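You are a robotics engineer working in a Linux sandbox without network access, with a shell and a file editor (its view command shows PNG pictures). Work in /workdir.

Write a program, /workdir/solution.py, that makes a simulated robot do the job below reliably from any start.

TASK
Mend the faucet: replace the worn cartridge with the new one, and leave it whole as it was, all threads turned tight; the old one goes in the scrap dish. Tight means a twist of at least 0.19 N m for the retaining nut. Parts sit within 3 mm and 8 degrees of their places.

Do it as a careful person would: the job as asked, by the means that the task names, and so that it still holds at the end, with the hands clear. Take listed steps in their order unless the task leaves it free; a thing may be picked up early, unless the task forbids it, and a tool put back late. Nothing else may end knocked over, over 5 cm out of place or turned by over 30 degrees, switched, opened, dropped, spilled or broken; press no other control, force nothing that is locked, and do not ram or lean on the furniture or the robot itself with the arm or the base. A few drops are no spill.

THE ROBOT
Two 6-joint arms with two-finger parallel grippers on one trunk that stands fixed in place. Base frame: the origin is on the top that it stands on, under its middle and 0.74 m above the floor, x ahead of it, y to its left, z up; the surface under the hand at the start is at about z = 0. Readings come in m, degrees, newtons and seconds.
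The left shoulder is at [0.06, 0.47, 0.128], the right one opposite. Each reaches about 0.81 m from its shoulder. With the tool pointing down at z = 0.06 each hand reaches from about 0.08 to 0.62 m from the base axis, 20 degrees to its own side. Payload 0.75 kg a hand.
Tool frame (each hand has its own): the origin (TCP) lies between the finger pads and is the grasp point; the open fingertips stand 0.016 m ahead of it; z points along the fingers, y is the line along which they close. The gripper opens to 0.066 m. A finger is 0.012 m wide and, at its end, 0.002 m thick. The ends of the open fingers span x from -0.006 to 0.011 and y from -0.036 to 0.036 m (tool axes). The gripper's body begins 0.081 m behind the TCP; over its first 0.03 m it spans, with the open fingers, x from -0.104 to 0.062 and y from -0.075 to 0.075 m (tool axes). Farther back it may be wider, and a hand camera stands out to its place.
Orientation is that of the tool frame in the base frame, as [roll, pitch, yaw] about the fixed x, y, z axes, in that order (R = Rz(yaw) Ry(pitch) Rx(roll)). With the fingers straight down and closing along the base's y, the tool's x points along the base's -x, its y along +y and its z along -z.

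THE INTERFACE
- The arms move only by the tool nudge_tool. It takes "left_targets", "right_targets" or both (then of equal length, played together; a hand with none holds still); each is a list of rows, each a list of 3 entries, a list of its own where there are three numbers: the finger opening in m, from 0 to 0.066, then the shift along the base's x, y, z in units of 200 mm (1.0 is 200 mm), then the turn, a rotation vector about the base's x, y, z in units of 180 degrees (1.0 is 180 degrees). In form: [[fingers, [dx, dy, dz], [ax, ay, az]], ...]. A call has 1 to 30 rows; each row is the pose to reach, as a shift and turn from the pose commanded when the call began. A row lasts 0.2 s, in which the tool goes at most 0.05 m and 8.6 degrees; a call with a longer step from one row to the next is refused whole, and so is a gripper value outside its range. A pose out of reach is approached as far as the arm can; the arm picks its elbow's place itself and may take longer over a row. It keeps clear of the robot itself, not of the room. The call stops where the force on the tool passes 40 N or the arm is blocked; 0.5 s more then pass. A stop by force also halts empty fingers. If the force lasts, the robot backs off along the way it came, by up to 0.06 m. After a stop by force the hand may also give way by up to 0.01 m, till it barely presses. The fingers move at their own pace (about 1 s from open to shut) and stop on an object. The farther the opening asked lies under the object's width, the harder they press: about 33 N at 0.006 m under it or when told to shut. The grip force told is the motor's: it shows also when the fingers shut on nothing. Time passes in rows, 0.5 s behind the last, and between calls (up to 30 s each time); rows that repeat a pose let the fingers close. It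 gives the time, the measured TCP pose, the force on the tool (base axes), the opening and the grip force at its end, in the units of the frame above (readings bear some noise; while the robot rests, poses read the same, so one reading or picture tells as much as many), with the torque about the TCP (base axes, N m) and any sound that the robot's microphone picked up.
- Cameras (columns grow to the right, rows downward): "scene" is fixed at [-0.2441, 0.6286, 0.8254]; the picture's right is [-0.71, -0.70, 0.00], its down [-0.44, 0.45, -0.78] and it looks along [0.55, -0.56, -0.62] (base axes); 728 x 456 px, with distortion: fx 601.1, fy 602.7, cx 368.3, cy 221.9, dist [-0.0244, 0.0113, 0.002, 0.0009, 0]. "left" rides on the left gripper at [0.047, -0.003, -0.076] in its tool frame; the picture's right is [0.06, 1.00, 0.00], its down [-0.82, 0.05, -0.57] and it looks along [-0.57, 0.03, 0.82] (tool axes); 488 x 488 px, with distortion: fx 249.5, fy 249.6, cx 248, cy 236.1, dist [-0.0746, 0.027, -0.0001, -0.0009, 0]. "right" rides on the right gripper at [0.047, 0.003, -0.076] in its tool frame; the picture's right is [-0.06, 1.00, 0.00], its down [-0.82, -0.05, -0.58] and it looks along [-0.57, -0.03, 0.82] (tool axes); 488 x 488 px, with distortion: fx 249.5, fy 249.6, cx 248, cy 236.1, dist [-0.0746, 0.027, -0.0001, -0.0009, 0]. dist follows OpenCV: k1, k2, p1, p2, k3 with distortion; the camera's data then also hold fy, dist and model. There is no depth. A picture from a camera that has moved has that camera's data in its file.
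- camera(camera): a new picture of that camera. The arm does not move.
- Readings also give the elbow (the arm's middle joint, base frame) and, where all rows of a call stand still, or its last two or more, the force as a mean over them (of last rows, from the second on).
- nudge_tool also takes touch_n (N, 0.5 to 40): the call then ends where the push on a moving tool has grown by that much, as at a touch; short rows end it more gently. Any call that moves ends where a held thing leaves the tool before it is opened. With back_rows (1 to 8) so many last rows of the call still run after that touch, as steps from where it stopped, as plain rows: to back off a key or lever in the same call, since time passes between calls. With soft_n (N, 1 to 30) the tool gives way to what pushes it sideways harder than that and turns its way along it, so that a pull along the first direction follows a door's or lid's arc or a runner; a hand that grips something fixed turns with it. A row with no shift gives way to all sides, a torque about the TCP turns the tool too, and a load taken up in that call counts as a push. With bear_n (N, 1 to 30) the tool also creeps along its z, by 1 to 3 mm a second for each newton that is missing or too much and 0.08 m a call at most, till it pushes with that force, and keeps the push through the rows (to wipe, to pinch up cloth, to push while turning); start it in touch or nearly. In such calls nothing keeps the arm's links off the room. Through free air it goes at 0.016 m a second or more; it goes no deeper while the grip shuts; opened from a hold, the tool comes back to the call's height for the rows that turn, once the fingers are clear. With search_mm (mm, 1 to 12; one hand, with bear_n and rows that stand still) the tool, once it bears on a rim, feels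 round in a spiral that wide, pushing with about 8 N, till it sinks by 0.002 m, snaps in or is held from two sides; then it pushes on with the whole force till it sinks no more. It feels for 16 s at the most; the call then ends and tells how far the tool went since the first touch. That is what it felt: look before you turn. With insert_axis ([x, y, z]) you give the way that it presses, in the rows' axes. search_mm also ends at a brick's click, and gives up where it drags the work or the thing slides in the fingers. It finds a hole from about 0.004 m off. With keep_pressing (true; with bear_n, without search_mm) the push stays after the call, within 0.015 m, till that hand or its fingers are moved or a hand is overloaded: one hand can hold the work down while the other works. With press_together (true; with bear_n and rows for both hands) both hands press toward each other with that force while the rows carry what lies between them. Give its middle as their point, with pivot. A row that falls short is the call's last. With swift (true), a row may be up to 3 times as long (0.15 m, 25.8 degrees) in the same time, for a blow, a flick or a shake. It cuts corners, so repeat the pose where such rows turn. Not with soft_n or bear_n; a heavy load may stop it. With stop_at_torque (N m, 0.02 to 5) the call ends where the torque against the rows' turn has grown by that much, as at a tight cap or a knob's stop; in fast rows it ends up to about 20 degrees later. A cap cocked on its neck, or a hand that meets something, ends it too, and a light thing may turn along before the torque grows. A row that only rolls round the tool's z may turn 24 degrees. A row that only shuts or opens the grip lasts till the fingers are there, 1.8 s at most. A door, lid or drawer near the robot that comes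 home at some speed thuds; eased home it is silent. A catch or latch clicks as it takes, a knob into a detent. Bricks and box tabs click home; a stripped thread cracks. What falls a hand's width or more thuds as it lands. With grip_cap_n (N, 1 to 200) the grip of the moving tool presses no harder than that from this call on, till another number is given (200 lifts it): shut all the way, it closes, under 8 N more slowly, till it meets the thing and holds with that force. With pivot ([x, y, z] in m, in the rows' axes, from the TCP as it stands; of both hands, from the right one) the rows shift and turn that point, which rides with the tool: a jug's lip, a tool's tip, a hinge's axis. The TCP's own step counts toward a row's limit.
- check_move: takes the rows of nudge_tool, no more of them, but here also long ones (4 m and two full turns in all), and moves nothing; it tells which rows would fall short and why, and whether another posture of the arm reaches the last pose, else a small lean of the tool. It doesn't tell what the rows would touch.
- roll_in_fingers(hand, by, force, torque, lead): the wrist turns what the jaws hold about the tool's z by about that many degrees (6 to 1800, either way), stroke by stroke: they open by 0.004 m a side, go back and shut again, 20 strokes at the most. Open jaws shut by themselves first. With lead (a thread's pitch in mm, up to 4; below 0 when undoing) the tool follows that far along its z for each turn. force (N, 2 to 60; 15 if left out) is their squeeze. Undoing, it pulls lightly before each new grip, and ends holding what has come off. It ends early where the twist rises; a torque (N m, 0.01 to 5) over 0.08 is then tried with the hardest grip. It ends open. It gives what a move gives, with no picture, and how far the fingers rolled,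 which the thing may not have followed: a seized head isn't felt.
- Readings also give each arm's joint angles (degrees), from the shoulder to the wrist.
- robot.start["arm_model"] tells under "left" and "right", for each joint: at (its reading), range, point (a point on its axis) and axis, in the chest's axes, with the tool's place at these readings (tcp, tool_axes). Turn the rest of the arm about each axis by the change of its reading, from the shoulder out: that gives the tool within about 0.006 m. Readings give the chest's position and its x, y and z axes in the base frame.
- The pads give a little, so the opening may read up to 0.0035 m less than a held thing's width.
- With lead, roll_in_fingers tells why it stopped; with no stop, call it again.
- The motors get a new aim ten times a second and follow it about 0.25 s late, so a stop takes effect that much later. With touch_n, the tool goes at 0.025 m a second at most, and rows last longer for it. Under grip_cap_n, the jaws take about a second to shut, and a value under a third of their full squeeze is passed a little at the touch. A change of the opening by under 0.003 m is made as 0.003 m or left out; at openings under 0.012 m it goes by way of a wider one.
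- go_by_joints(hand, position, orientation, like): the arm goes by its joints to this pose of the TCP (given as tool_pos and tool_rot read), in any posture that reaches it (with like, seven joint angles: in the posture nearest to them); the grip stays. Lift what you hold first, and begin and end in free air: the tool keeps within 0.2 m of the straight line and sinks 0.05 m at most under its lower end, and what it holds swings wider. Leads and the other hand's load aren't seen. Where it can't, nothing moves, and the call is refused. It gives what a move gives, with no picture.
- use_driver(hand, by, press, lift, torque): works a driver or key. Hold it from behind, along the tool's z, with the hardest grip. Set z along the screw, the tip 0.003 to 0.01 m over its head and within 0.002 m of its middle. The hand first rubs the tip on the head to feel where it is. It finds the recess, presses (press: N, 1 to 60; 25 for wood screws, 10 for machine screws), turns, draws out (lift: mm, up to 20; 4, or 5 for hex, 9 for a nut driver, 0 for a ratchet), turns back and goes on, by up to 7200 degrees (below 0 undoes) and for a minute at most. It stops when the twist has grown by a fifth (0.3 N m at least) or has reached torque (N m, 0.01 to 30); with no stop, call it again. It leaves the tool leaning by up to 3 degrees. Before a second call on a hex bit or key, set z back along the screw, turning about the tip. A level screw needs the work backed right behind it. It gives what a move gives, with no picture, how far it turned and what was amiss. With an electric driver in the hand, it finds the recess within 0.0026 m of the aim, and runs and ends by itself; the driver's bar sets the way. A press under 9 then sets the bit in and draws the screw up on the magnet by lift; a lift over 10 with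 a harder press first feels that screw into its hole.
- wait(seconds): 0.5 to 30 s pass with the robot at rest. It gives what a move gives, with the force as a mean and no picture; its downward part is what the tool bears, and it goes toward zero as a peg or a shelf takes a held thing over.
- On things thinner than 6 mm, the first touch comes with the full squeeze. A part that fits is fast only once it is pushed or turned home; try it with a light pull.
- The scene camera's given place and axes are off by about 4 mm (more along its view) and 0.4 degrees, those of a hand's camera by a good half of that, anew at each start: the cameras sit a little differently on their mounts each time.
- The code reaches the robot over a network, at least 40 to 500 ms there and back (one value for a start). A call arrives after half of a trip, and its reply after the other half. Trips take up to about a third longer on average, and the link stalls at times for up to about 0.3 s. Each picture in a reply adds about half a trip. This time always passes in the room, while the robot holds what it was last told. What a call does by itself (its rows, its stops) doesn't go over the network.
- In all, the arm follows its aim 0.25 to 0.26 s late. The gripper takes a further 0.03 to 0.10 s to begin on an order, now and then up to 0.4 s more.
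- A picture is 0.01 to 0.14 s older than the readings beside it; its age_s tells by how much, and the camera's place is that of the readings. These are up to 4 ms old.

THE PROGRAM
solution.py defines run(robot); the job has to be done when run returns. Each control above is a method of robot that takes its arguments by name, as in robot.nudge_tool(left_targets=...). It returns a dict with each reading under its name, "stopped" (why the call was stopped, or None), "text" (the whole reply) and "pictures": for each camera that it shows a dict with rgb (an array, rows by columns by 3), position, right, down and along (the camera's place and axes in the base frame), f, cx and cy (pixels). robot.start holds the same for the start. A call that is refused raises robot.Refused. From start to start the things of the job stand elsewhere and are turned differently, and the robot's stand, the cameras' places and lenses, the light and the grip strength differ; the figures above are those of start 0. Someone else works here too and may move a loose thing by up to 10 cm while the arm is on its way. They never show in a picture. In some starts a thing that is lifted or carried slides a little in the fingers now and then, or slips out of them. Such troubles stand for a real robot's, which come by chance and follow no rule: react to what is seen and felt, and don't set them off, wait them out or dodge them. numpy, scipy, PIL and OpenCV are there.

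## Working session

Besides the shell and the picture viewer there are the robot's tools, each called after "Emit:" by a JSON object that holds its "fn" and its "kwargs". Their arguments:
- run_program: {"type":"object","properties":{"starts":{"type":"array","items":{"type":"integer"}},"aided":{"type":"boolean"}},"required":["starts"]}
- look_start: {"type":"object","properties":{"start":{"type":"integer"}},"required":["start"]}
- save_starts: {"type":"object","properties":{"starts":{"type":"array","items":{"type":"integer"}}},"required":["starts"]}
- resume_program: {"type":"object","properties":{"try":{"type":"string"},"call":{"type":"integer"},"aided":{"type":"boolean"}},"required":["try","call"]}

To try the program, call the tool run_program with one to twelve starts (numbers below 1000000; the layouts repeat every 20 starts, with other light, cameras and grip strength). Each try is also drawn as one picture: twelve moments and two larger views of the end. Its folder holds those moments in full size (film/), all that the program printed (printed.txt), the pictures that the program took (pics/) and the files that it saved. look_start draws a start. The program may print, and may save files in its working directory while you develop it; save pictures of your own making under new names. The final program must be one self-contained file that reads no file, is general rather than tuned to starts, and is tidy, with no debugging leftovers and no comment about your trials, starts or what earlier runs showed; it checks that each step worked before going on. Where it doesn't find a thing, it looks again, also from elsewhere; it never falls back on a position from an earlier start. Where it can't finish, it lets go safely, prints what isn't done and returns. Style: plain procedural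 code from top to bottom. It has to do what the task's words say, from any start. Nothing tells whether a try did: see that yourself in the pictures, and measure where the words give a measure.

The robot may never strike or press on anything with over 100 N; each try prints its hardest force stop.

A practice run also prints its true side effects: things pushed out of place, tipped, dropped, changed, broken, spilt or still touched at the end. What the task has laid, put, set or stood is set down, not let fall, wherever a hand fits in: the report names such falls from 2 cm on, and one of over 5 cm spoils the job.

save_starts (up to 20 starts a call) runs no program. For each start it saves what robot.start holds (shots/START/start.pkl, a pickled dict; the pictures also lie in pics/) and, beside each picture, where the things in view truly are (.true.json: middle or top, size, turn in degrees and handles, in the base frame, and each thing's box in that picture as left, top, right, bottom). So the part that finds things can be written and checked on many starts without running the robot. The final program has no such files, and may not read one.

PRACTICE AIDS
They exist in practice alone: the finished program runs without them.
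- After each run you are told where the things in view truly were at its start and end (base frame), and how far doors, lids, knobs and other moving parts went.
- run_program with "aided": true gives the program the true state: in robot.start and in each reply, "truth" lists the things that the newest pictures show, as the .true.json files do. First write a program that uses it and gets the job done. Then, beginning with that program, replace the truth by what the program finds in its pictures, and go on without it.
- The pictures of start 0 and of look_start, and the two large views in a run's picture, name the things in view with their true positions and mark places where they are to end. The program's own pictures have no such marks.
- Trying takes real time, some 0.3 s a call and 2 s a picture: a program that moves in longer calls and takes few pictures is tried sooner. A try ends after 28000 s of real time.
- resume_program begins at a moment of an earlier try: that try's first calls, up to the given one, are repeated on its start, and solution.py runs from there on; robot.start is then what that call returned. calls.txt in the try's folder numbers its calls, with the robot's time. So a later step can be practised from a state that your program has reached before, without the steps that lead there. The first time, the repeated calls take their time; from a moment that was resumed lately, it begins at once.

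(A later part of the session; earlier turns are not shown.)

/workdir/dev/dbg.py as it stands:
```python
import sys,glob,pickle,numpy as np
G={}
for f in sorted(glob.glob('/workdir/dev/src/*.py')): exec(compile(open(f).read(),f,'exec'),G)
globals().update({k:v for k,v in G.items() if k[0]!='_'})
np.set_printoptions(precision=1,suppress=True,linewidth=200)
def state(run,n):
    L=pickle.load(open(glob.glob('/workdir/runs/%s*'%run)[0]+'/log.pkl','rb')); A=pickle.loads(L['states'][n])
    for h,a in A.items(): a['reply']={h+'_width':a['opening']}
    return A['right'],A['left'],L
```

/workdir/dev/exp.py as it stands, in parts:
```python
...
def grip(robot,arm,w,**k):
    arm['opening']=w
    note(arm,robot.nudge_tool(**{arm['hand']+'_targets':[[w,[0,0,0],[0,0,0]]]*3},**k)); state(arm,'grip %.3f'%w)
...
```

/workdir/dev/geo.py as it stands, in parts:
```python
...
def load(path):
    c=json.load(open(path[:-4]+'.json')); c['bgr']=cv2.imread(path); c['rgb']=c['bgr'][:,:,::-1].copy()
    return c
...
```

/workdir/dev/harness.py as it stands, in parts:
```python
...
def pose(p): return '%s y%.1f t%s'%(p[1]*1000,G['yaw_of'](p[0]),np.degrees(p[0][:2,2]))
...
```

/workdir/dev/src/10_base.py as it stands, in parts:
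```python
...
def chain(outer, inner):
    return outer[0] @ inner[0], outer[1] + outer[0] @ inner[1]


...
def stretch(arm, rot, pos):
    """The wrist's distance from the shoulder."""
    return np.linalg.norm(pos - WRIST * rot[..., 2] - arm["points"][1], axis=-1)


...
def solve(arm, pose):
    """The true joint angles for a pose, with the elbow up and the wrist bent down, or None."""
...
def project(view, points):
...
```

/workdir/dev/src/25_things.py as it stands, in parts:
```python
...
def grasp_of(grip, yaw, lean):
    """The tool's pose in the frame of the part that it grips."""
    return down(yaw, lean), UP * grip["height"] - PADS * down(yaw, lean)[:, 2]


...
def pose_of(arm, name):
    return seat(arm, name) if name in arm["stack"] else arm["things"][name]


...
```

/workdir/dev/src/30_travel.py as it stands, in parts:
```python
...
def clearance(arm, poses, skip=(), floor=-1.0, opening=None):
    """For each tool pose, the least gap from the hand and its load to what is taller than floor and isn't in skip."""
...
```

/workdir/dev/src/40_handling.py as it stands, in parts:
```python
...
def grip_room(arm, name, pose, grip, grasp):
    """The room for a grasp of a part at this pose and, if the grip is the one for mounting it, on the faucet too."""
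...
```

```bash
cd /workdir; awk '/STOP/{p=1} p' runs/038_start100/log.txt | grep -v "travel\|lift_clear" | cut -c1-190 | head -110
```

```text
  76         STOP injected slip of the shroud
  76  !! Mishap: the shroud slipped in the fingers.
  76  free_hand() right
  78   fingers(0.066) -> 0.0661 [ 181.5 -240.7  236.6] y-57.9 t[-0.6 -1.3] F[-2.  -4.1 -4.7] Mz 0.02 w 66.1
  79  search(shroud) right
  87     scan#16 v[28, 29, 30] 40 0.77 [ 190.7 -278.2    0.8] y0.0 t[0. 0.] 0.4s
  87     scan#17 v[28, 29, 30] 40 0.79 [ 203.7 -272.9    3.6] y20.5 t[-22.8  -8.7] 2.9s
  87     scan#18 v[28, 29, 30] 48 0.41 [  82.7 -181.5   30.8] y107.5 t[-17.2  54.7] 4.5s
  87     scan#19 v[28, 29, 30] 40 0.95 [ 190.6 -278.3   34.8] y180.0 t[0. 0.] 0.1s
  87  pick(shroud) right
  91     fit#20 v[31] 80 1.02 [ 191.7 -277.4   34.8] y178.0 t[ 0. -0.] d [1.1 0.9 0. ] -2.0
  91     SIGHT shroud  1 True 1.02
  94     fit#21 v[31, 32] 80 0.98 [ 190.  -277.5   35.1] y177.5 t[ 0. -0.] d [-1.7 -0.1  0.3] -0.5
  94     SIGHT shroud  2 True 0.98
  95   settle([ 186.6 -277.4   23. ] y-2.5 t[32.8 -1.4]) ->  [ 186.9 -277.2   22.7] y-2.9 t[32.8 -1.2] F[ 1.3 -5.9  1.6] Mz 0.18 w 66.1
  96   fingers(0) -> 0.0574 [ 186.7 -276.5   22.7] y-3.1 t[32.7 -1.3] F[-0.5 -3.7  0.7] Mz 0.02 w 57.4
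  97     fit#22 v[33] 80 1.03 [ 189.8 -277.6   35.1] y177.5 t[ 0. -0.] d [-0.2 -0.1  0. ] -0.0
  98  park() right
  98   set_down([ 440.  -380.    30.8] y163.3 t[16.4 54.9]) right
 105    lower([ 440.  -380.    30.8] y163.3 t[16.4 54.9], 0.003) -> -0.0005556 [ 446.6 -367.6   33.3] y-106.7 t[14.2 45.1] F[0.3 0.1 7.9] Mz -0.03 w 57.2
 107    fingers(0.066) -> 0.0661 [ 446.8 -367.5   33.4] y-106.7 t[14.2 45.1] F[-0.7 -0.1 -1.4] Mz 0.08 w 66.1
 108  pick(shroud) right
 112     fit#23 v[34] 96 0.61 [ 442.1 -379.6   30.8] y163.6 t[16.2 55. ] d [ 0.  -0.5  0. ] 0.3
 112     SIGHT shroud  1 True 0.61
 114       T chrome shroud [0.436, -0.352, 0.029] -15.0 90 [-0.012, 0.07]
 115     fit#24 v[34, 35] 96 0.45 [ 442.4 -379.2   30.3] y163.7 t[16.1 55. ] d [ 0.2  0.4 -0.4] 0.1
 115     SIGHT shroud  2 True 0.45
 116       T chrome shroud [0.438, -0.352, 0.029] -16.0 90 [-0.012, 0.07]
 116   settle([ 447.4 -368.1   33.3] y-141.5 t[-2.5 49.6]) ->  [ 447.6 -367.7   34. ] y-142.2 t[-2.1 49.7] F[-3.   0.8  0.6] Mz 0.12 w 66.1
 117       T chrome shroud [0.442, -0.353, 0.029] -15.0 90 [-0.012, 0.07]
 117   fingers(0) -> 0.0578 [ 447.5 -367.8   33.9] y-142.1 t[-2.1 49.6] F[-6.4  0.9 -0.6] Mz -0.10 w 57.8
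 118     fit#25 v[36] 96 0.38 [ 441.9 -378.3   30.3] y163.7 t[16.1 55. ] d [-0.5  1.   0. ] -0.0
 119  park() right
 119   set_down([ 440.  -380.    30.8] y163.3 t[16.4 54.9]) right
 124    lower([ 440.  -380.    30.8] y163.3 t[16.4 54.9], 0.003) -> -0.0003633 [ 444.6 -367.7   34.7] y-106.5 t[14.1 45.3] F[-3.5  0.8  7.4] Mz 0.04 w 57.8
 126        T chrome shroud [0.444, -0.354, 0.029] -15.0 90 [-0.006, 0.064]
 126    fingers(0.066) -> 0.0661 [ 445.4 -367.5   35.8] y-106.2 t[14.2 45.4] F[ 1.  -0.3 -0.4] Mz 0.12 w 66.1
 127  pick(shroud) right
 131     fit#26 v[37] 96 0.56 [ 443.9 -379.9   30.8] y164.1 t[15.7 55.1] d [ 3.  -1.2  0. ] 0.7
 131     SIGHT shroud  1 True 0.56
 133       T chrome shroud [0.438, -0.351, 0.029] -14.0 90 [-0.012, 0.07]
 134     fit#27 v[37, 38] 96 0.45 [ 444.3 -379.3   30.3] y164.1 t[15.7 55.1] d [ 0.4  0.6 -0.5] -0.0
 134     SIGHT shroud  2 True 0.45
 136   settle([ 449.3 -368.2   33.3] y-141.4 t[-2.9 49.6]) ->  [ 448.6 -367.9   33. ] y-141.8 t[-2.7 49.6] F[ 0.8 -2.1  1. ] Mz 0.13 w 65.5
 137       T chrome shroud [0.444, -0.353, 0.029] -14.0 90 [-0.012, 0.071]
 137   fingers(0) -> 0.0572 [ 449.4 -368.3   32.4] y-141.6 t[-2.5 49.5] F[-4.5  0.9  0. ] Mz -0.15 w 57.2
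 138     fit#28 v[39] 96 0.37 [ 444.5 -377.1   30.3] y164.1 t[15.7 55.1] d [0.2 2.2 0. ] -0.0
 139  park() right
 139   set_down([ 460.  -360.    30.8] y165.4 t[14.5 55.4]) right
 145    lower([ 460.  -360.    30.8] y165.4 t[14.5 55.4], 0.003) -> -0.0008928 [ 463.4 -350.7   32.8] y-105.1 t[12.5 45.6] F[-6.5 -0.5  7. ] Mz -0.08 w 57.2
 147        T chrome shroud [0.458, -0.334, 0.03] -13.0 90 [-0.002, 0.062]
 147    fingers(0.066) -> 0.0661 [ 464.  -350.5   33.6] y-104.9 t[12.6 45.7] F[ 6.5 -0.6 -3.3] Mz 0.10 w 66.1
 148        T chrome shroud [0.46, -0.335, 0.03] -13.0 90 [-0.004, 0.063]
 148  pick(shroud) right
 152     fit#29 v[40] 96 0.62 [ 460.5 -360.7   30.8] y165.7 t[14.2 55.5] d [ 0.5 -0.8  0. ] 0.3
 152     SIGHT shroud  1 True 0.62
 154       T chrome shroud [0.454, -0.333, 0.029] -13.0 90 [-0.006, 0.064]
 155     fit#30 v[40, 41] 96 0.45 [ 461.2 -359.3   30.1] y166.3 t[13.6 55.7] d [ 0.7  1.4 -0.7] 0.6
 155     SIGHT shroud  2 True 0.45
 156       T chrome shroud [0.456, -0.333, 0.029] -13.0 90 [-0.006, 0.064]
 157   settle([ 465.7 -347.9   33.1] y-139.3 t[-4.9 49.5]) ->  [ 466.2 -348.4   34. ] y-139.7 t[-4.7 49.7] F[-1.8 -0.3  0.4] Mz -0.17 w 66.1
 158       T chrome shroud [0.459, -0.334, 0.029] -12.0 90 [-0.006, 0.064]
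 158   fingers(0) -> 0.0578 [ 466.2 -348.6   34.2] y-139.7 t[-4.8 49.7] F[-5.4  0.3  0.5] Mz -0.05 w 57.8
 159     fit#31 v[42] 96 0.35 [ 463.  -357.3   30.1] y166.3 t[13.6 55.7] d [1.8 2.  0. ] -0.0
 160  park() right
 160   set_down([ 460.  -360.    30.8] y165.4 t[14.5 55.4]) right
 166    lower([ 460.  -360.    30.8] y165.4 t[14.5 55.4], 0.003) -> 0.0005013 [ 463.2 -350.5   35.4] y-103.2 t[12.4 45.8] F[-8.6  0.   5.6] Mz -0.04 w 57.8
 168        T chrome shroud [0.463, -0.338, 0.029] 167.0 90 [-0.006, 0.064]
 168    fingers(0.066) -> 0.0661 [ 463.8 -350.6   36.1] y-103.2 t[12.5 45.9] F[ 2.2 -1.2 -0.5] Mz -0.09 w 66.1
 169  pick(shroud) right
 173     fit#32 v[43] 96 0.52 [ 463.3 -364.9   30.8] y167.2 t[12.7 55.9] d [ 1.3 -5.3  0. ] 1.8
 173     SIGHT shroud  1 True 0.52
 175       T chrome shroud [0.456, -0.334, 0.029] 170.0 90 [-0.006, 0.064]
 176     fit#33 v[43, 44] 96 0.42 [ 464.8 -364.6   30.3] y166.1 t[13.8 55.6] d [ 1.5  0.3 -0.5] -1.1
 176     SIGHT shroud  2 True 0.42
 177       T chrome shroud [0.459, -0.335, 0.029] 169.0 90 [-0.006, 0.064]
 179       T chrome shroud [0.461, -0.335, 0.029] 169.0 90 [-0.006, 0.064]
 181   settle([ 469.4 -353.3   33.3] y-139.4 t[-4.7 49.5]) ->  [ 469.7 -352.5   32.7] y-139.3 t[-4.8 49.5] F[-6.9 -0.2  3.2] Mz -0.10 w 65.3
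 182       T chrome shroud [0.465, -0.336, 0.029] 169.0 90 [-0.006, 0.064]
 182   fingers(0) -> 0.0576 [ 470.5 -352.6   32.4] y-139.3 t[-4.6 49.4] F[-2.  -0.4  1.3] Mz -0.05 w 57.6
 183     fit#34 v[45] 96 0.35 [ 466.9 -361.7   30.3] y166.1 t[13.8 55.6] d [2.1 2.9 0. ] -0.0
 184  park() right
 184   set_down([ 480.  -360.    30.8] y164.7 t[15.1 55.3]) right
 190    lower([ 480.  -360.    30.8] y164.7 t[15.1 55.3], 0.003) -> -8.185e-05 [ 483.2 -349.5   33.2] y-105.1 t[12.6 45.6] F[-2.1 -0.9  7.3] Mz -0.03 w 57.6
 192        T chrome shroud [0.483, -0.333, 0.029] 167.0 90 [-0.006, 0.064]
 192    fingers(0.066) -> 0.0661 [ 482.8 -348.9   33.9] y-105.1 t[12.5 45.8] F[ 0.4  0.6 -0.9] Mz -0.05 w 66.1
 193  pick(shroud) right
 197     fit#35 v[46] 96 0.60 [ 481.1 -358.7   30.8] y160.3 t[19.3 53.9] d [0.4 0.2 0. ] -4.4
 197     SIGHT shroud  1 True 0.60
 199       T chrome shroud [0.476, -0.331, 0.029] 164.0 90 [-0.006, 0.064]
 200     fit#36 v[46, 47] 96 0.47 [ 482.2 -356.1   29.2] y160.7 t[18.9 54.1] d [ 1.1  2.5 -1.6] 0.4
 200     SIGHT shroud  2 True 0.47
 201       T chrome shroud [0.478, -0.331, 0.029] 163.0 90 [-0.006, 0.064]
 201   settle([ 487.8 -345.3   32.1] y-144.9 t[-0.1 49.7]) ->  [ 488.3 -345.9   33.3] y-144.5 t[-0.1 49.7] F[-9.2  1.7  3.4] Mz -0.10 w 66.1
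 202       T chrome shroud [0.482, -0.332, 0.029] 162.0 90 [-0.005, 0.064]
 202   fingers(0) -> 0.0578 [ 488.5 -345.5   33.4] y-144.5 t[-0.1 49.7] F[-6.7 -0.9  3.7] Mz 0.12 w 57.8
 203     fit#37 v[48] 96 0.41 [ 484.2 -355.2   29.2] y160.7 t[18.9 54.1] d [2.  0.9 0. ] -0.0
 204  park() right
 204   set_down([ 480.  -360.    30.8] y164.7 t[15.1 55.3]) right
 210    lower([ 480.  -360.    30.8] y164.7 t[15.1 55.3], 0.003) -> -0.0004133 [ 482.1 -348.5   34.4] y-104.1 t[12.5 45.5] F[-5.5  1.2  6. ] Mz -0.08 w 57.8
 212        T chrome shroud [0.481, -0.336, 0.029] 166.0 90 [-0.012, 0.07]
 212    fingers(0.066) -> 0.0661 [ 482.  -348.2   34.6] y-104.0 t[12.5 45.6] F[ 2.7 -0.9 -2.1] Mz 0.02 w 66.1
 213  pick(shroud) right
 217     fit#38 v[49] 96 0.60 [ 478.7 -362.4   30.8] y159.3 t[20.3 53.6] d [-2.  -3.3  0. ] -5.4
 217     SIGHT shroud  1 True 0.60
 219       T chrome shroud [0.453, -0.326, 0.031] -102.0 96 [0.0, 0.062]
 220     fit#39 v[49, 50] 96 0.33 [ 479.7 -360.1   29.3] y160.1 t[19.5 53.9] d [ 1.   2.3 -1.4] 0.8
 220     SIGHT shroud  2 False 0.33
 220  !! Mishap: the shroud isn't between the fingers.
 220  free_hand() right
```

```bash
cd /workdir; awk '/slip of the cartridge/{p=1} p' runs/038_start101/log.txt | grep -v "travel\|lift_clear" | cut -c1-170 | head -40; echo; awk '/slip of the cartridge/{p=1} p' runs/038_start103/log.txt | grep -v "travel\|lift_clear" | cut -c1-170 | head -30; tail -12 runs/038_start103/log.txt; echo;  awk '/slip of the ring/{p=1} p' runs/038_start103/log.txt | grep -v "travel\|lift_clear" | cut -c1-170 | head -30
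```

```text
 271       STOP injected slip of the cartridge
 271  !! Mishap: the cartridge slipped in the fingers.
 271  free_hand() right
 273   fingers(0.066) -> 0.066 [ 253.5 -201.6  231.8] y-80.8 t[-0.4 -0.5] F[-3.  -3.2 -2.7] Mz -0.02 w 66.0
 274  search(cartridge) right
 282     scan#52 v[62, 63, 64] 64 0.24 [ 222.2 -137.    27.1] y45.9 t[0. 0.] 1.6s
 282     scan#53 v[62, 63, 64] 60 0.49 [410.8 -53.2   2.8] y-9.8 t[-28.1   6.2] 11.8s
 282     scan#54 v[62, 63, 64] 60 0.72 [ 265.7 -252.6   14.1] y72.3 t[17.4 54.6] 16.4s
 282  pick(cartridge) right
 282  !! Mishap: there is no room to take the cartridge.
 282  free_hand() right
 284   fingers(0.066) -> 0.066 [ 216.6 -166.5  282.9] y134.3 t[-1.3 -1.6] F[-1.5  0.3 -0.5] Mz -0.11 w 66.0
 285  search(cartridge) right
 292     scan#55 v[66, 67, 68] 64 0.24 [ 228.4 -135.9   97.2] y-37.6 t[0. 0.] 2.6s
 292     scan#56 v[66, 67, 68] 60 0.57 [ 427.9 -192.3    6.2] y-16.0 t[-28.   18.1] 18.4s
 292     scan#57 v[66, 67, 68] 60 0.75 [ 265.5 -253.1   14.1] y72.4 t[17.3 54.6] 22.3s
 292  pick(cartridge) right
 292  !! Mishap: there is no room to take the cartridge.
 292  free_hand() right
 294   fingers(0.066) -> 0.066 [ 237.3 -210.2  283.9] y127.1 t[-1.  -0.5] F[-0.8 -1.  -0.2] Mz -0.07 w 66.0
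 295  search(cartridge) right
 315     scan#58 v[70, 71, 72, 73, 74, 75, 76, 77] 64 0.18 [ 437.4 -129.1   -3.4] y11.1 t[0. 0.] 36.5s
 315     scan#59 v[70, 71, 72, 73, 74, 75, 76, 77] 60 0.37 [ 418.2 -124.1    7.9] y38.7 t[-23.6 -26.5] 268.8s
 315     scan#60 v[70, 71, 72, 73, 74, 75, 76, 77] 60 0.68 [ 265.7 -252.8   14.1] y72.6 t[17.2 54.7] 241.0s
 315  pick(cartridge) right
 315  !! Mishap: there is no room to take the cartridge.
 315  free_hand() right
 317   fingers(0.066) -> 0.066 [ 337.6 -271.3  246.2] y-79.6 t[  2.2 -15. ] F[-2.9 -1.7 -4.4] Mz -0.04 w 66.0
 318  search(cartridge) right
 326     scan#61 v[79, 80, 81] 64 0.28 [ 228.4 -135.9   97.2] y-18.2 t[0. 0.] 1.9s
 326     scan#62 v[79, 80, 81] 60 0.55 [ 427.8 -192.3    7.2] y-19.6 t[-28.  17.] 16.9s
 326     scan#63 v[79, 80, 81] 60 0.74 [ 265.5 -253.1   14.1] y72.3 t[17.4 54.6] 13.4s
 326  pick(cartridge) right
 326  !! Mishap: there is no room to take the cartridge.
 326  free_hand() right
 328   fingers(0.066) -> 0.066 [ 234.7 -211.9  281.9] y126.8 t[-1.7 -1.1] F[-3.1 -3.2 -2.1] Mz -0.05 w 66.0
 329  search(cartridge) right
 336     scan#64 v[83, 84, 85] 64 0.26 [ 228.8 -135.6   97.2] y-17.5 t[0. 0.] 1.5s
 336     scan#65 v[83, 84, 85] 60 0.56 [ 428.2 -196.6    7.1] y-18.7 t[-28.4  15. ] 11.4s
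 336     scan#66 v[83, 84, 85] 60 0.74 [ 265.5 -252.7   14.1] y72.2 t[17.5 54.6] 15.8s

 298        STOP injected slip of the cartridge
 298  !! Mishap: the cartridge slipped in the fingers.
 298  free_hand() right
 300   fingers(0.066) -> 0.066 [401.6 -49.6 228.8] y-153.6 t[5.7 6.8] F[2.6 1.4 0.1] Mz 0.04 w 66.0
 301  search(cartridge) right
 309     scan#53 v[62, 63, 64] 64 0.46 [263.4 -31.4 104.5] y4.1 t[0. 0.] 2.4s
 309     scan#54 v[62, 63, 64] 60 0.50 [ 518.3 -156.7   13.1] y34.6 t[-22.4 -25. ] 12.1s
 309     scan#55 v[62, 63, 64] 60 0.72 [413.9 -36.5  21.6] y51.9 t[35.4 45.1] 10.2s
 309  pick(cartridge) right
 309  !! Mishap: there is no room to take the cartridge.
 309  free_hand() right
 311   fingers(0.066) -> 0.066 [306.7 -95.3 288.5] y130.9 t[ 1.  -0.6] F[4.7 8.6 7.5] Mz -0.04 w 66.0
 312  search(cartridge) right
 320     scan#56 v[66, 67, 68] 64 0.43 [264.1 -30.4 104.5] y99.3 t[0. 0.] 2.3s
 320     scan#57 v[66, 67, 68] 60 0.48 [524.7 -52.7  10.8] y-15.3 t[-28.3  14.4] 17.1s
 320     scan#58 v[66, 67, 68] 60 0.75 [413.6 -36.2  21.6] y52.0 t[35.3 45.2] 13.3s
 320  pick(cartridge) right
 320  !! Mishap: there is no room to take the cartridge.
 320  free_hand() right
 322   fingers(0.066) -> 0.066 [311.5 -90.8 282.7] y130.8 t[ 1.3 -1.2] F[3.6 7.  5.7] Mz -0.02 w 66.0
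 323  search(cartridge) right
 343     scan#59 v[70, 71, 72, 73, 74, 75, 76, 77] 64 0.17 [ 538.1 -150.1    4.1] y37.3 t[0. 0.] 32.4s
 343     scan#60 v[70, 71, 72, 73, 74, 75, 76, 77] 60 0.27 [311.1  15.   12.5] y56.1 t[-13.4 -22.1] 259.4s
 343     scan#61 v[70, 71, 72, 73, 74, 75, 76, 77] 60 0.39 [414.2 -35.   21.6] y52.0 t[35.3 45.2] 243.5s
 343  pick(cartridge) right
 343  !! Mishap: there is no room to take the cartridge.
 343  free_hand() right
 345   fingers(0.066) -> 0.066 [ 338.7 -270.2  250.6] y-79.9 t[  2.2 -14.5] F[-0.3 -1.1 -0.6] Mz -0.03 w 66.0
 346  search(cartridge) right
 354     scan#62 v[79, 80, 81] 64 0.45 [263.7 -29.4 104.5] y32.6 t[0. 0.] 3.6s
 393   fingers(0.066) -> 0.066 [ 337.4 -271.9  250. ] y-79.5 t[  2.1 -14.6] F[-5.5 -3.4 -4.6] Mz -0.06 w 66.0
 396  travel([ 300. -420.  280.] y180.0 t[0. 0.]) ->  [ 298.4 -421.6  280.2] y179.7 t[ 0.9 -1. ] F[5.4 2.2 4.7] Mz 0.07 w 66.0
 396  END
 396    F faucet body [0.236, 0.026, 0.065] -69.0 0 [0.0, 0.129]
 396    F new cartridge [0.437, 0.0, 0.018] 142.0 90 [-0.007, 0.042]
 396    F chrome shroud [0.157, -0.161, 0.017] -168.0 0 [0.0, 0.034]
 396    F faucet handle [0.269, -0.184, 0.019] 117.0 0 [0.0, 0.039]
 396    F worn cartridge [0.36, -0.317, 0.046] -153.0 0 [0.004, 0.088]
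 396    F scrap dish [0.358, -0.317, 0.014] -75.0 0 [0.0, 0.028]
 396    F faucet leaflet [0.6, -0.022, 0.133] -91.0 0 [0.0, 0.265]
 396    F retaining nut [0.359, -0.159, 0.017] -77.0 0 [0.0, 0.033]
 396    F pressure ring [0.18, -0.259, 0.004] 45.0 180 [0.0, 0.008]

 173         STOP injected slip of the ring
 173  !! Mishap: the ring slipped in the fingers.
 173  free_hand() right
 175   fingers(0.066) -> 0.0658 [ 153.4 -213.3  247.3] y-104.9 t[-2.6 -5.5] F[-0.7 -1.9 -4.3] Mz 0.03 w 65.8
 176  search(ring) right
 185     scan#28 v[36, 37, 38] 40 0.78 [ 310.6 -121.3    4.1] y0.0 t[0. 0.] 0.4s
 185     scan#29 v[36, 37, 38] 40 0.76 [ 310.4 -123.9    9.9] y13.1 t[-8.6  1.5] 3.3s
 185  pick(ring) right
 185  !! Mishap: there is no room to take the ring.
 185  free_hand() right
 187   fingers(0.066) -> 0.0658 [ 110.  -188.7  280.9] y150.0 t[0.3 0.2] F[ 1.1 -0.8 -1.4] Mz 0.10 w 65.8
 188  search(ring) right
 195     scan#30 v[40, 41, 42] 40 1.12 [ 309.6 -121.1    4.1] y0.0 t[0. 0.] 0.4s
 195     scan#31 v[40, 41, 42] 40 1.10 [ 311.2 -120.5    3.7] y27.6 t[-11.6  -4.6] 2.8s
 195  pick(ring) right
 198     fit#32 v[43] 80 1.15 [ 311.2 -121.1    4.1] y0.0 t[0. 0.] d [ 1.6 -0.   0. ] 0.0
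 198     SIGHT ring  1 True 1.15
 201     fit#33 v[43, 44] 80 1.15 [ 311.3 -121.3    2.5] y0.0 t[0. 0.] d [ 0.2 -0.1 -1.6] 0.0
 201     SIGHT ring  2 True 1.15
 202   settle([ 314.3 -123.    19.2] y150.0 t[-28.5  16.4]) ->  [ 314.  -123.6   18.7] y149.8 t[-28.5  16.4] F[-5.9 -4.8  3. ] Mz -0.05 w 59.6
 203   fingers(0) -> 0.037 [ 313.9 -122.8   19.1] y149.9 t[-28.5  16.5] F[-2.8 -3.4  2.5] Mz -0.03 w 37.0
 204     fit#34 v[45] 80 1.15 [ 311.8 -120.7    2.5] y0.0 t[0. 0.] d [0.5 0.6 0. ] 0.0
 205       H pressure ring below TCP 15.5 tilt 179 z 0.026 w 37.0 
 205  park() right
 205   set_down([ 180.  -260.     4.1] y-29.7 t[0. 0.]) right
 212    lower([ 180.  -260.     4.1] y-29.7 t[0. 0.], 0.003) -> -0.001964 [ 181.6 -261.6   18.8] y120.1 t[-16.3  28.8] F[ 1.  -1.3 11.4] Mz 0.03 w 37.0
 214    fingers(0.06) -> 0.0598 [ 182.3 -261.6   18.7] y119.9 t[-16.1  28.9] F[ 0.4  1.2 -0.3] Mz -0.08 w 59.8
 215  take_off(ring) right
 215   pick(ring) right
 220      fit#35 v[46] 80 1.23 [ 180.3 -258.6    4.1] y-29.7 t[0. 0.] d [-0.7  0.   0. ] 0.0
```

```bash
cd /workdir/dev; cat > t6.py <<'EOF'
from dbg import *
def table(run,n,name,hand=0,leans=(35,55,70,90,-35,-55,-70,-90,145,-125)):
    A=state(run,n); r=A[hand]; grip=SLANTED[name]; pose=pose_of(r,name); print(run,name,pose[1]*1000,pose[0][:,2]*100,{k:np.round(v[1][:2]*1000) for k,v in r['things'].items() if k not in FIXED})
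    for lean in leans:
        for yaw in ANY_WAY:
            g=grasp_of(grip,yaw,lean); h=chain(pose,g)
            if h[0][2,2]>-0.45: continue
            q=solve(r,h)
            print(lean,yaw,'z',h[0][:,2]*100,'all %.0f'%(1000*clearance(r,[h],[name],opening=grip['opening'])[0]),'high %.0f'%(1000*clearance(r,[h],[name],0,opening=grip['opening'])[0]),'stretch %.0f'%(1000*stretch(r,*h)),None if q is None else np.degrees(q).round(),'-> %.0f'%(1000*grip_room(r,name,pose,grip,g)))
table('038_start100',108,'shroud',leans=(35,55,90,-90,145))
table('038_start101',282,'cartridge',leans=(35,55,90,-90))
table('038_start103',309,'cartridge',leans=(35,55,90,-90))
EOF
python t6.py
```

```text
038_start100 shroud [ 442.1 -379.1   30.8] [28.7 95.8  0. ] {'faucet': array([217., -84.]), 'dish': array([ 304., -319.]), 'card': array([519., -15.]), 'wall behind the card': array([519., -15.]), 'spare': array([257., 234.]), 'handle': array([ 119., -160.]), 'shroud': array([ 442., -379.])}
35 180 z [-23.2 -78.6 -57.4] all -45 high -45 stretch 512 [ 32.  44.  76. -34. 104. -36.] -> -1000
35 150 z [  4.2 -86.8 -49.5] all -30 high -30 stretch 474 [ 37.  40.  88. -46.  94.  -5.] -> -1000
35 210 z [-50.7 -70.3 -49.8] all -45 high -45 stretch 552 None -> -1000
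55 180 z [-16.  -55.1 -81.9] all -30 high -30 stretch 480 [ 28.  33.  86. -24.  87. -38.] -> -1000
55 150 z [ 23.2 -66.8 -70.7] all -30 high -30 stretch 421 [ 36.  27. 103. -45.  73.  -5.] -> -1000
55 210 z [-55.3 -43.3 -71.2] all -29 high -29 stretch 540 [ 21.  47.  65. -12. 111. -61.] -> -1000
90 180 z [   0.5   -0.2 -100. ] all 14 high 14 stretch 415 [ 16.  17. 105.  -0.  58. -58.] -> 14
90 150 z [ 48.4 -14.5 -86.3] all 1 high 9 stretch 329 [ 25.   8. 126. -43.  30. -13.] -> 9
90 210 z [-47.4  14.2 -86.9] all 1 high 27 stretch 498 [  9.  35.  81.  12.  91. -67.] -> 27
90 120 z [ 83.2 -24.9 -49.5] all -20 high -20 stretch 268 [  36.   15.  139. -110.   48.   61.] -> -1000
90 240 z [-82.7  24.8 -50.5] all -25 high -25 stretch 560 None -> -1000
-90 60 z [-82.7  24.8 -50.5] all -25 high -25 stretch 560 None -> -1000
-90 300 z [ 83.2 -24.9 -49.5] all -20 high -20 stretch 268 [  36.   15.  139. -110.   48. -118.] -> -1000
-90 30 z [-47.4  14.2 -86.9] all 1 high 45 stretch 498 [  9.  35.  81.  12.  91. 113.] -> 45
-90 330 z [ 48.4 -14.5 -86.3] all 1 high 9 stretch 329 None -> -1000
-90 0 z [   0.5   -0.2 -100. ] all 19 high 39 stretch 415 [ 16.  17. 105.  -0.  58. 122.] -> 39
145 180 z [ 23.8  78.4 -57.4] all 18 high 33 stretch 343 [  -9.   21.  122.   72.   58. -136.] -> 33
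145 150 z [ 51.3  70.2 -49.5] all 0 high 6 stretch 284 None -> -1000
145 210 z [ -3.7  86.6 -49.8] all 1 high 22 stretch 401 [ -10.   30.  108.   61.   76. -103.] -> 22
038_start101 cartridge [ 265.7 -252.6   14.1] [30.4 95.3  0. ] {'faucet': array([ 224., -124.]), 'dish': array([ 255., -325.]), 'card': array([486.,   5.]), 'wall behind the card': array([486.,   5.]), 'spare': array([258., 208.]), 'handle': array([ 120., -220.]), 'shroud': array([ 401., -301.]), 'nut': array([ 441., -380.]), 'ring': array([ 322., -441.]), 'cartridge': array([ 266., -253.])}
35 30 z [-52.2 -69.3 -49.7] all -24 high -4 stretch 530 None -> -1000
35 330 z [  2.4 -86.8 -49.7] all -28 high -28 stretch 501 [ 64.  46.  80. -25. 109.  12.] -> -1000
35 0 z [-24.9 -78.  -57.4] all -26 high -20 stretch 512 [ 58.  46.  76. -13. 111. -13.] -> -1000
55 30 z [-56.5 -42.2 -70.9] all -7 high -5 stretch 495 [ 47.  40.  82.   7. 102. -37.] -> -1000
55 330 z [ 21.6 -67.1 -70.9] all -37 high -37 stretch 448 [ 66.  33.  96. -28.  88.  14.] -> -1000
55 0 z [-17.5 -54.6 -81.9] all -25 high -25 stretch 467 [ 56.  33.  91.  -9.  91. -14.] -> -1000
90 60 z [-82.5  26.4 -50. ] all -19 high -9 stretch 449 [ 29.  39.  96.  39.  95. -58.] -> -1000
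90 300 z [ 82.5 -26.4 -50. ] all -30 high -30 stretch 331 [ 81.  25. 125. -67.  68.  58.] -> -1000
90 30 z [-47.6  15.2 -86.6] all -8 high -7 stretch 406 [ 37.  22. 107.  25.  71. -48.] -> -1000
90 330 z [ 47.6 -15.2 -86.6] all -30 high -30 stretch 334 [ 68.  12. 124. -41.  49.  24.] -> -1000
90 0 z [  -0.    0. -100.] all -9 high -9 stretch 363 [ 51.  12. 118.  -0.  51. -22.] -> -1000
-90 180 z [   0.   -0. -100.] all -9 high -9 stretch 363 [ 51.  12. 118.   0.  51. 158.] -> -1000
-90 150 z [ 47.6 -15.2 -86.6] all -18 high -18 stretch 334 [  68.   12.  124.  -41.   49. -156.] -> -1000
-90 210 z [-47.6  15.2 -86.6] all -8 high -7 stretch 406 [ 37.  22. 107.  26.  71. 132.] -> -1000
-90 120 z [ 82.5 -26.4 -50. ] all -28 high -28 stretch 331 [  81.   25.  125.  -67.   68. -122.] -> -1000
-90 240 z [-82.5  26.4 -50. ] all -19 high -2 stretch 449 [ 29.  39.  96.  39.  94. 122.] -> -1000
038_start103 cartridge [413.9 -36.5  21.6] [61.8 78.7  0. ] {'faucet': array([253., -21.]), 'dish': array([ 358., -320.]), 'card': array([607., -23.]), 'wall behind the card': array([607., -23.]), 'handle': array([ 258., -159.]), 'shroud': array([ 159., -161.]), 'nut': array([ 360., -160.]), 'ring': array([ 180., -259.]), 'scrap': array([ 361., -318.]), 'cartridge': array([414., -37.])}
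35 30 z [-73.1 -46.7 -49.7] all -45 high -45 stretch 788 None -> -1000
35 330 z [-28.  -82.1 -49.7] all -30 high -30 stretch 787 None -> -1000
35 0 z [-50.6 -64.4 -57.4] all -30 high -30 stretch 785 None -> -1000
55 30 z [-67.6 -19.8 -70.9] all -42 high -42 stretch 742 None -> -1000
55 330 z [ -3.2 -70.4 -70.9] all -23 high -23 stretch 739 None -> -1000
55 0 z [-35.4 -45.1 -81.9] all -30 high -30 stretch 737 None -> -1000
90 60 z [-68.1  53.5 -50. ] all -45 high -45 stretch 645 None -> -1000
90 300 z [ 68.1 -53.5 -50. ] all -19 high 40 stretch 639 None -> -1000
90 30 z [-39.3  30.9 -86.6] all -25 high -25 stretch 631 None -> -1000
90 330 z [ 39.3 -30.9 -86.6] all -8 high 29 stretch 628 None -> -1000
90 0 z [  -0.   -0. -100.] all 7 high 11 stretch 625 None -> -1000
-90 180 z [   0.   -0. -100.] all 7 high 11 stretch 625 None -> -1000
-90 150 z [ 39.3 -30.9 -86.6] all -8 high 29 stretch 628 None -> -1000
-90 210 z [-39.3  30.9 -86.6] all -14 high -14 stretch 631 None -> -1000
-90 120 z [ 68.1 -53.5 -50. ] all -19 high 1 stretch 639 None -> -1000
-90 240 z [-68.1  53.5 -50. ] all -45 high -45 stretch 645 None -> -1000
```

```bash
cd /workdir/dev; cat show.py | head -30; cat > t8.py <<'EOF'
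from dbg import *
import cv2
def crop(run,k,p,half=50,s=4):
    L=pickle.load(open(glob.glob('/workdir/runs/%s*'%run)[0]+'/log.pkl','rb')); v=L['views'][k]; im=cv2.imdecode(v['jpg'],1)[...,::-1]
    x,y=project(v,np.array(p)).astype(int); im=np.pad(im,((200,200),(200,200),(0,0)))[y+200-half:y+200+half,x+200-half:x+200+half]
    return cv2.resize(im,(400,400),interpolation=cv2.INTER_CUBIC)
if __name__=='__main__':
    a=[crop('037_start113',44,[.3144,.009,.05],70),crop('037_start113',47,[.1943,-.015,.125],60),crop('037_start113',41,[.27,.24,.04],70),
       crop('037_start113',55,[.382,-.36,.006],70),crop('038_start103',46,[.18,-.259,.006],70),crop('038_start103',64,[.435,-.01,.02],40)]
    cv2.imwrite('v/a.png',np.vstack([np.hstack(a[:3]),np.hstack(a[3:])]))
EOF
python t8.py
```

```text
from load import *
def getlog(run):
    d=glob.glob('/workdir/runs/%s*'%run)[0]; L=pickle.load(open(d+'/log.pkl','rb'))
    for v in L['views']: v['rgb']=cv2.imdecode(v['jpg'],1)
    return L
if __name__=='__main__':
    L=getlog(sys.argv[1]); ims=[]
    for a in sys.argv[3:]:
        if a[0]=='v': ims.append(cv2.putText(gam(cv2.resize(L['views'][int(a[1:])]['rgb'],(400,400),interpolation=cv2.INTER_AREA),0.7),a,(3,14),0,0.45,(255,255,0),1)); continue
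        ks,model,p,r,sp=L['fits'][int(a)]
        ims.append(draw(L['views'][ks[-1]],model,r[0],text='#%s v%d %.2f'%(a,ks[-1],r[1])))
    sheet(ims,int(sys.argv[2]))
```

View /workdir/dev/v/a.png

```text
The path /workdir/dev/v/a.png does not exist. Please provide a valid path.
```

```bash
cd /workdir/dev; grep -n "imwrite\|a.png" load.py; ls -d /workdir/v /workdir/dev/v 2>&1; sed -i "s#'v/a.png',np.vstack(\[np.hstack(a\[:3\]),np.hstack(a\[3:\])\])#'/workdir/v/a.png',np.vstack([np.hstack(a[:3]),np.hstack(a[3:])])#" t8.py; python t8.py
```

```text
5:def sheet(ims,cols,out='/workdir/v/a.png'):
8:    cv2.imwrite(out,np.vstack([np.hstack(ims[k:k+cols]) for k in range(0,len(ims),cols)])[...,::-1])
ls: cannot access '/workdir/dev/v': No such file or directory
/workdir/v
```

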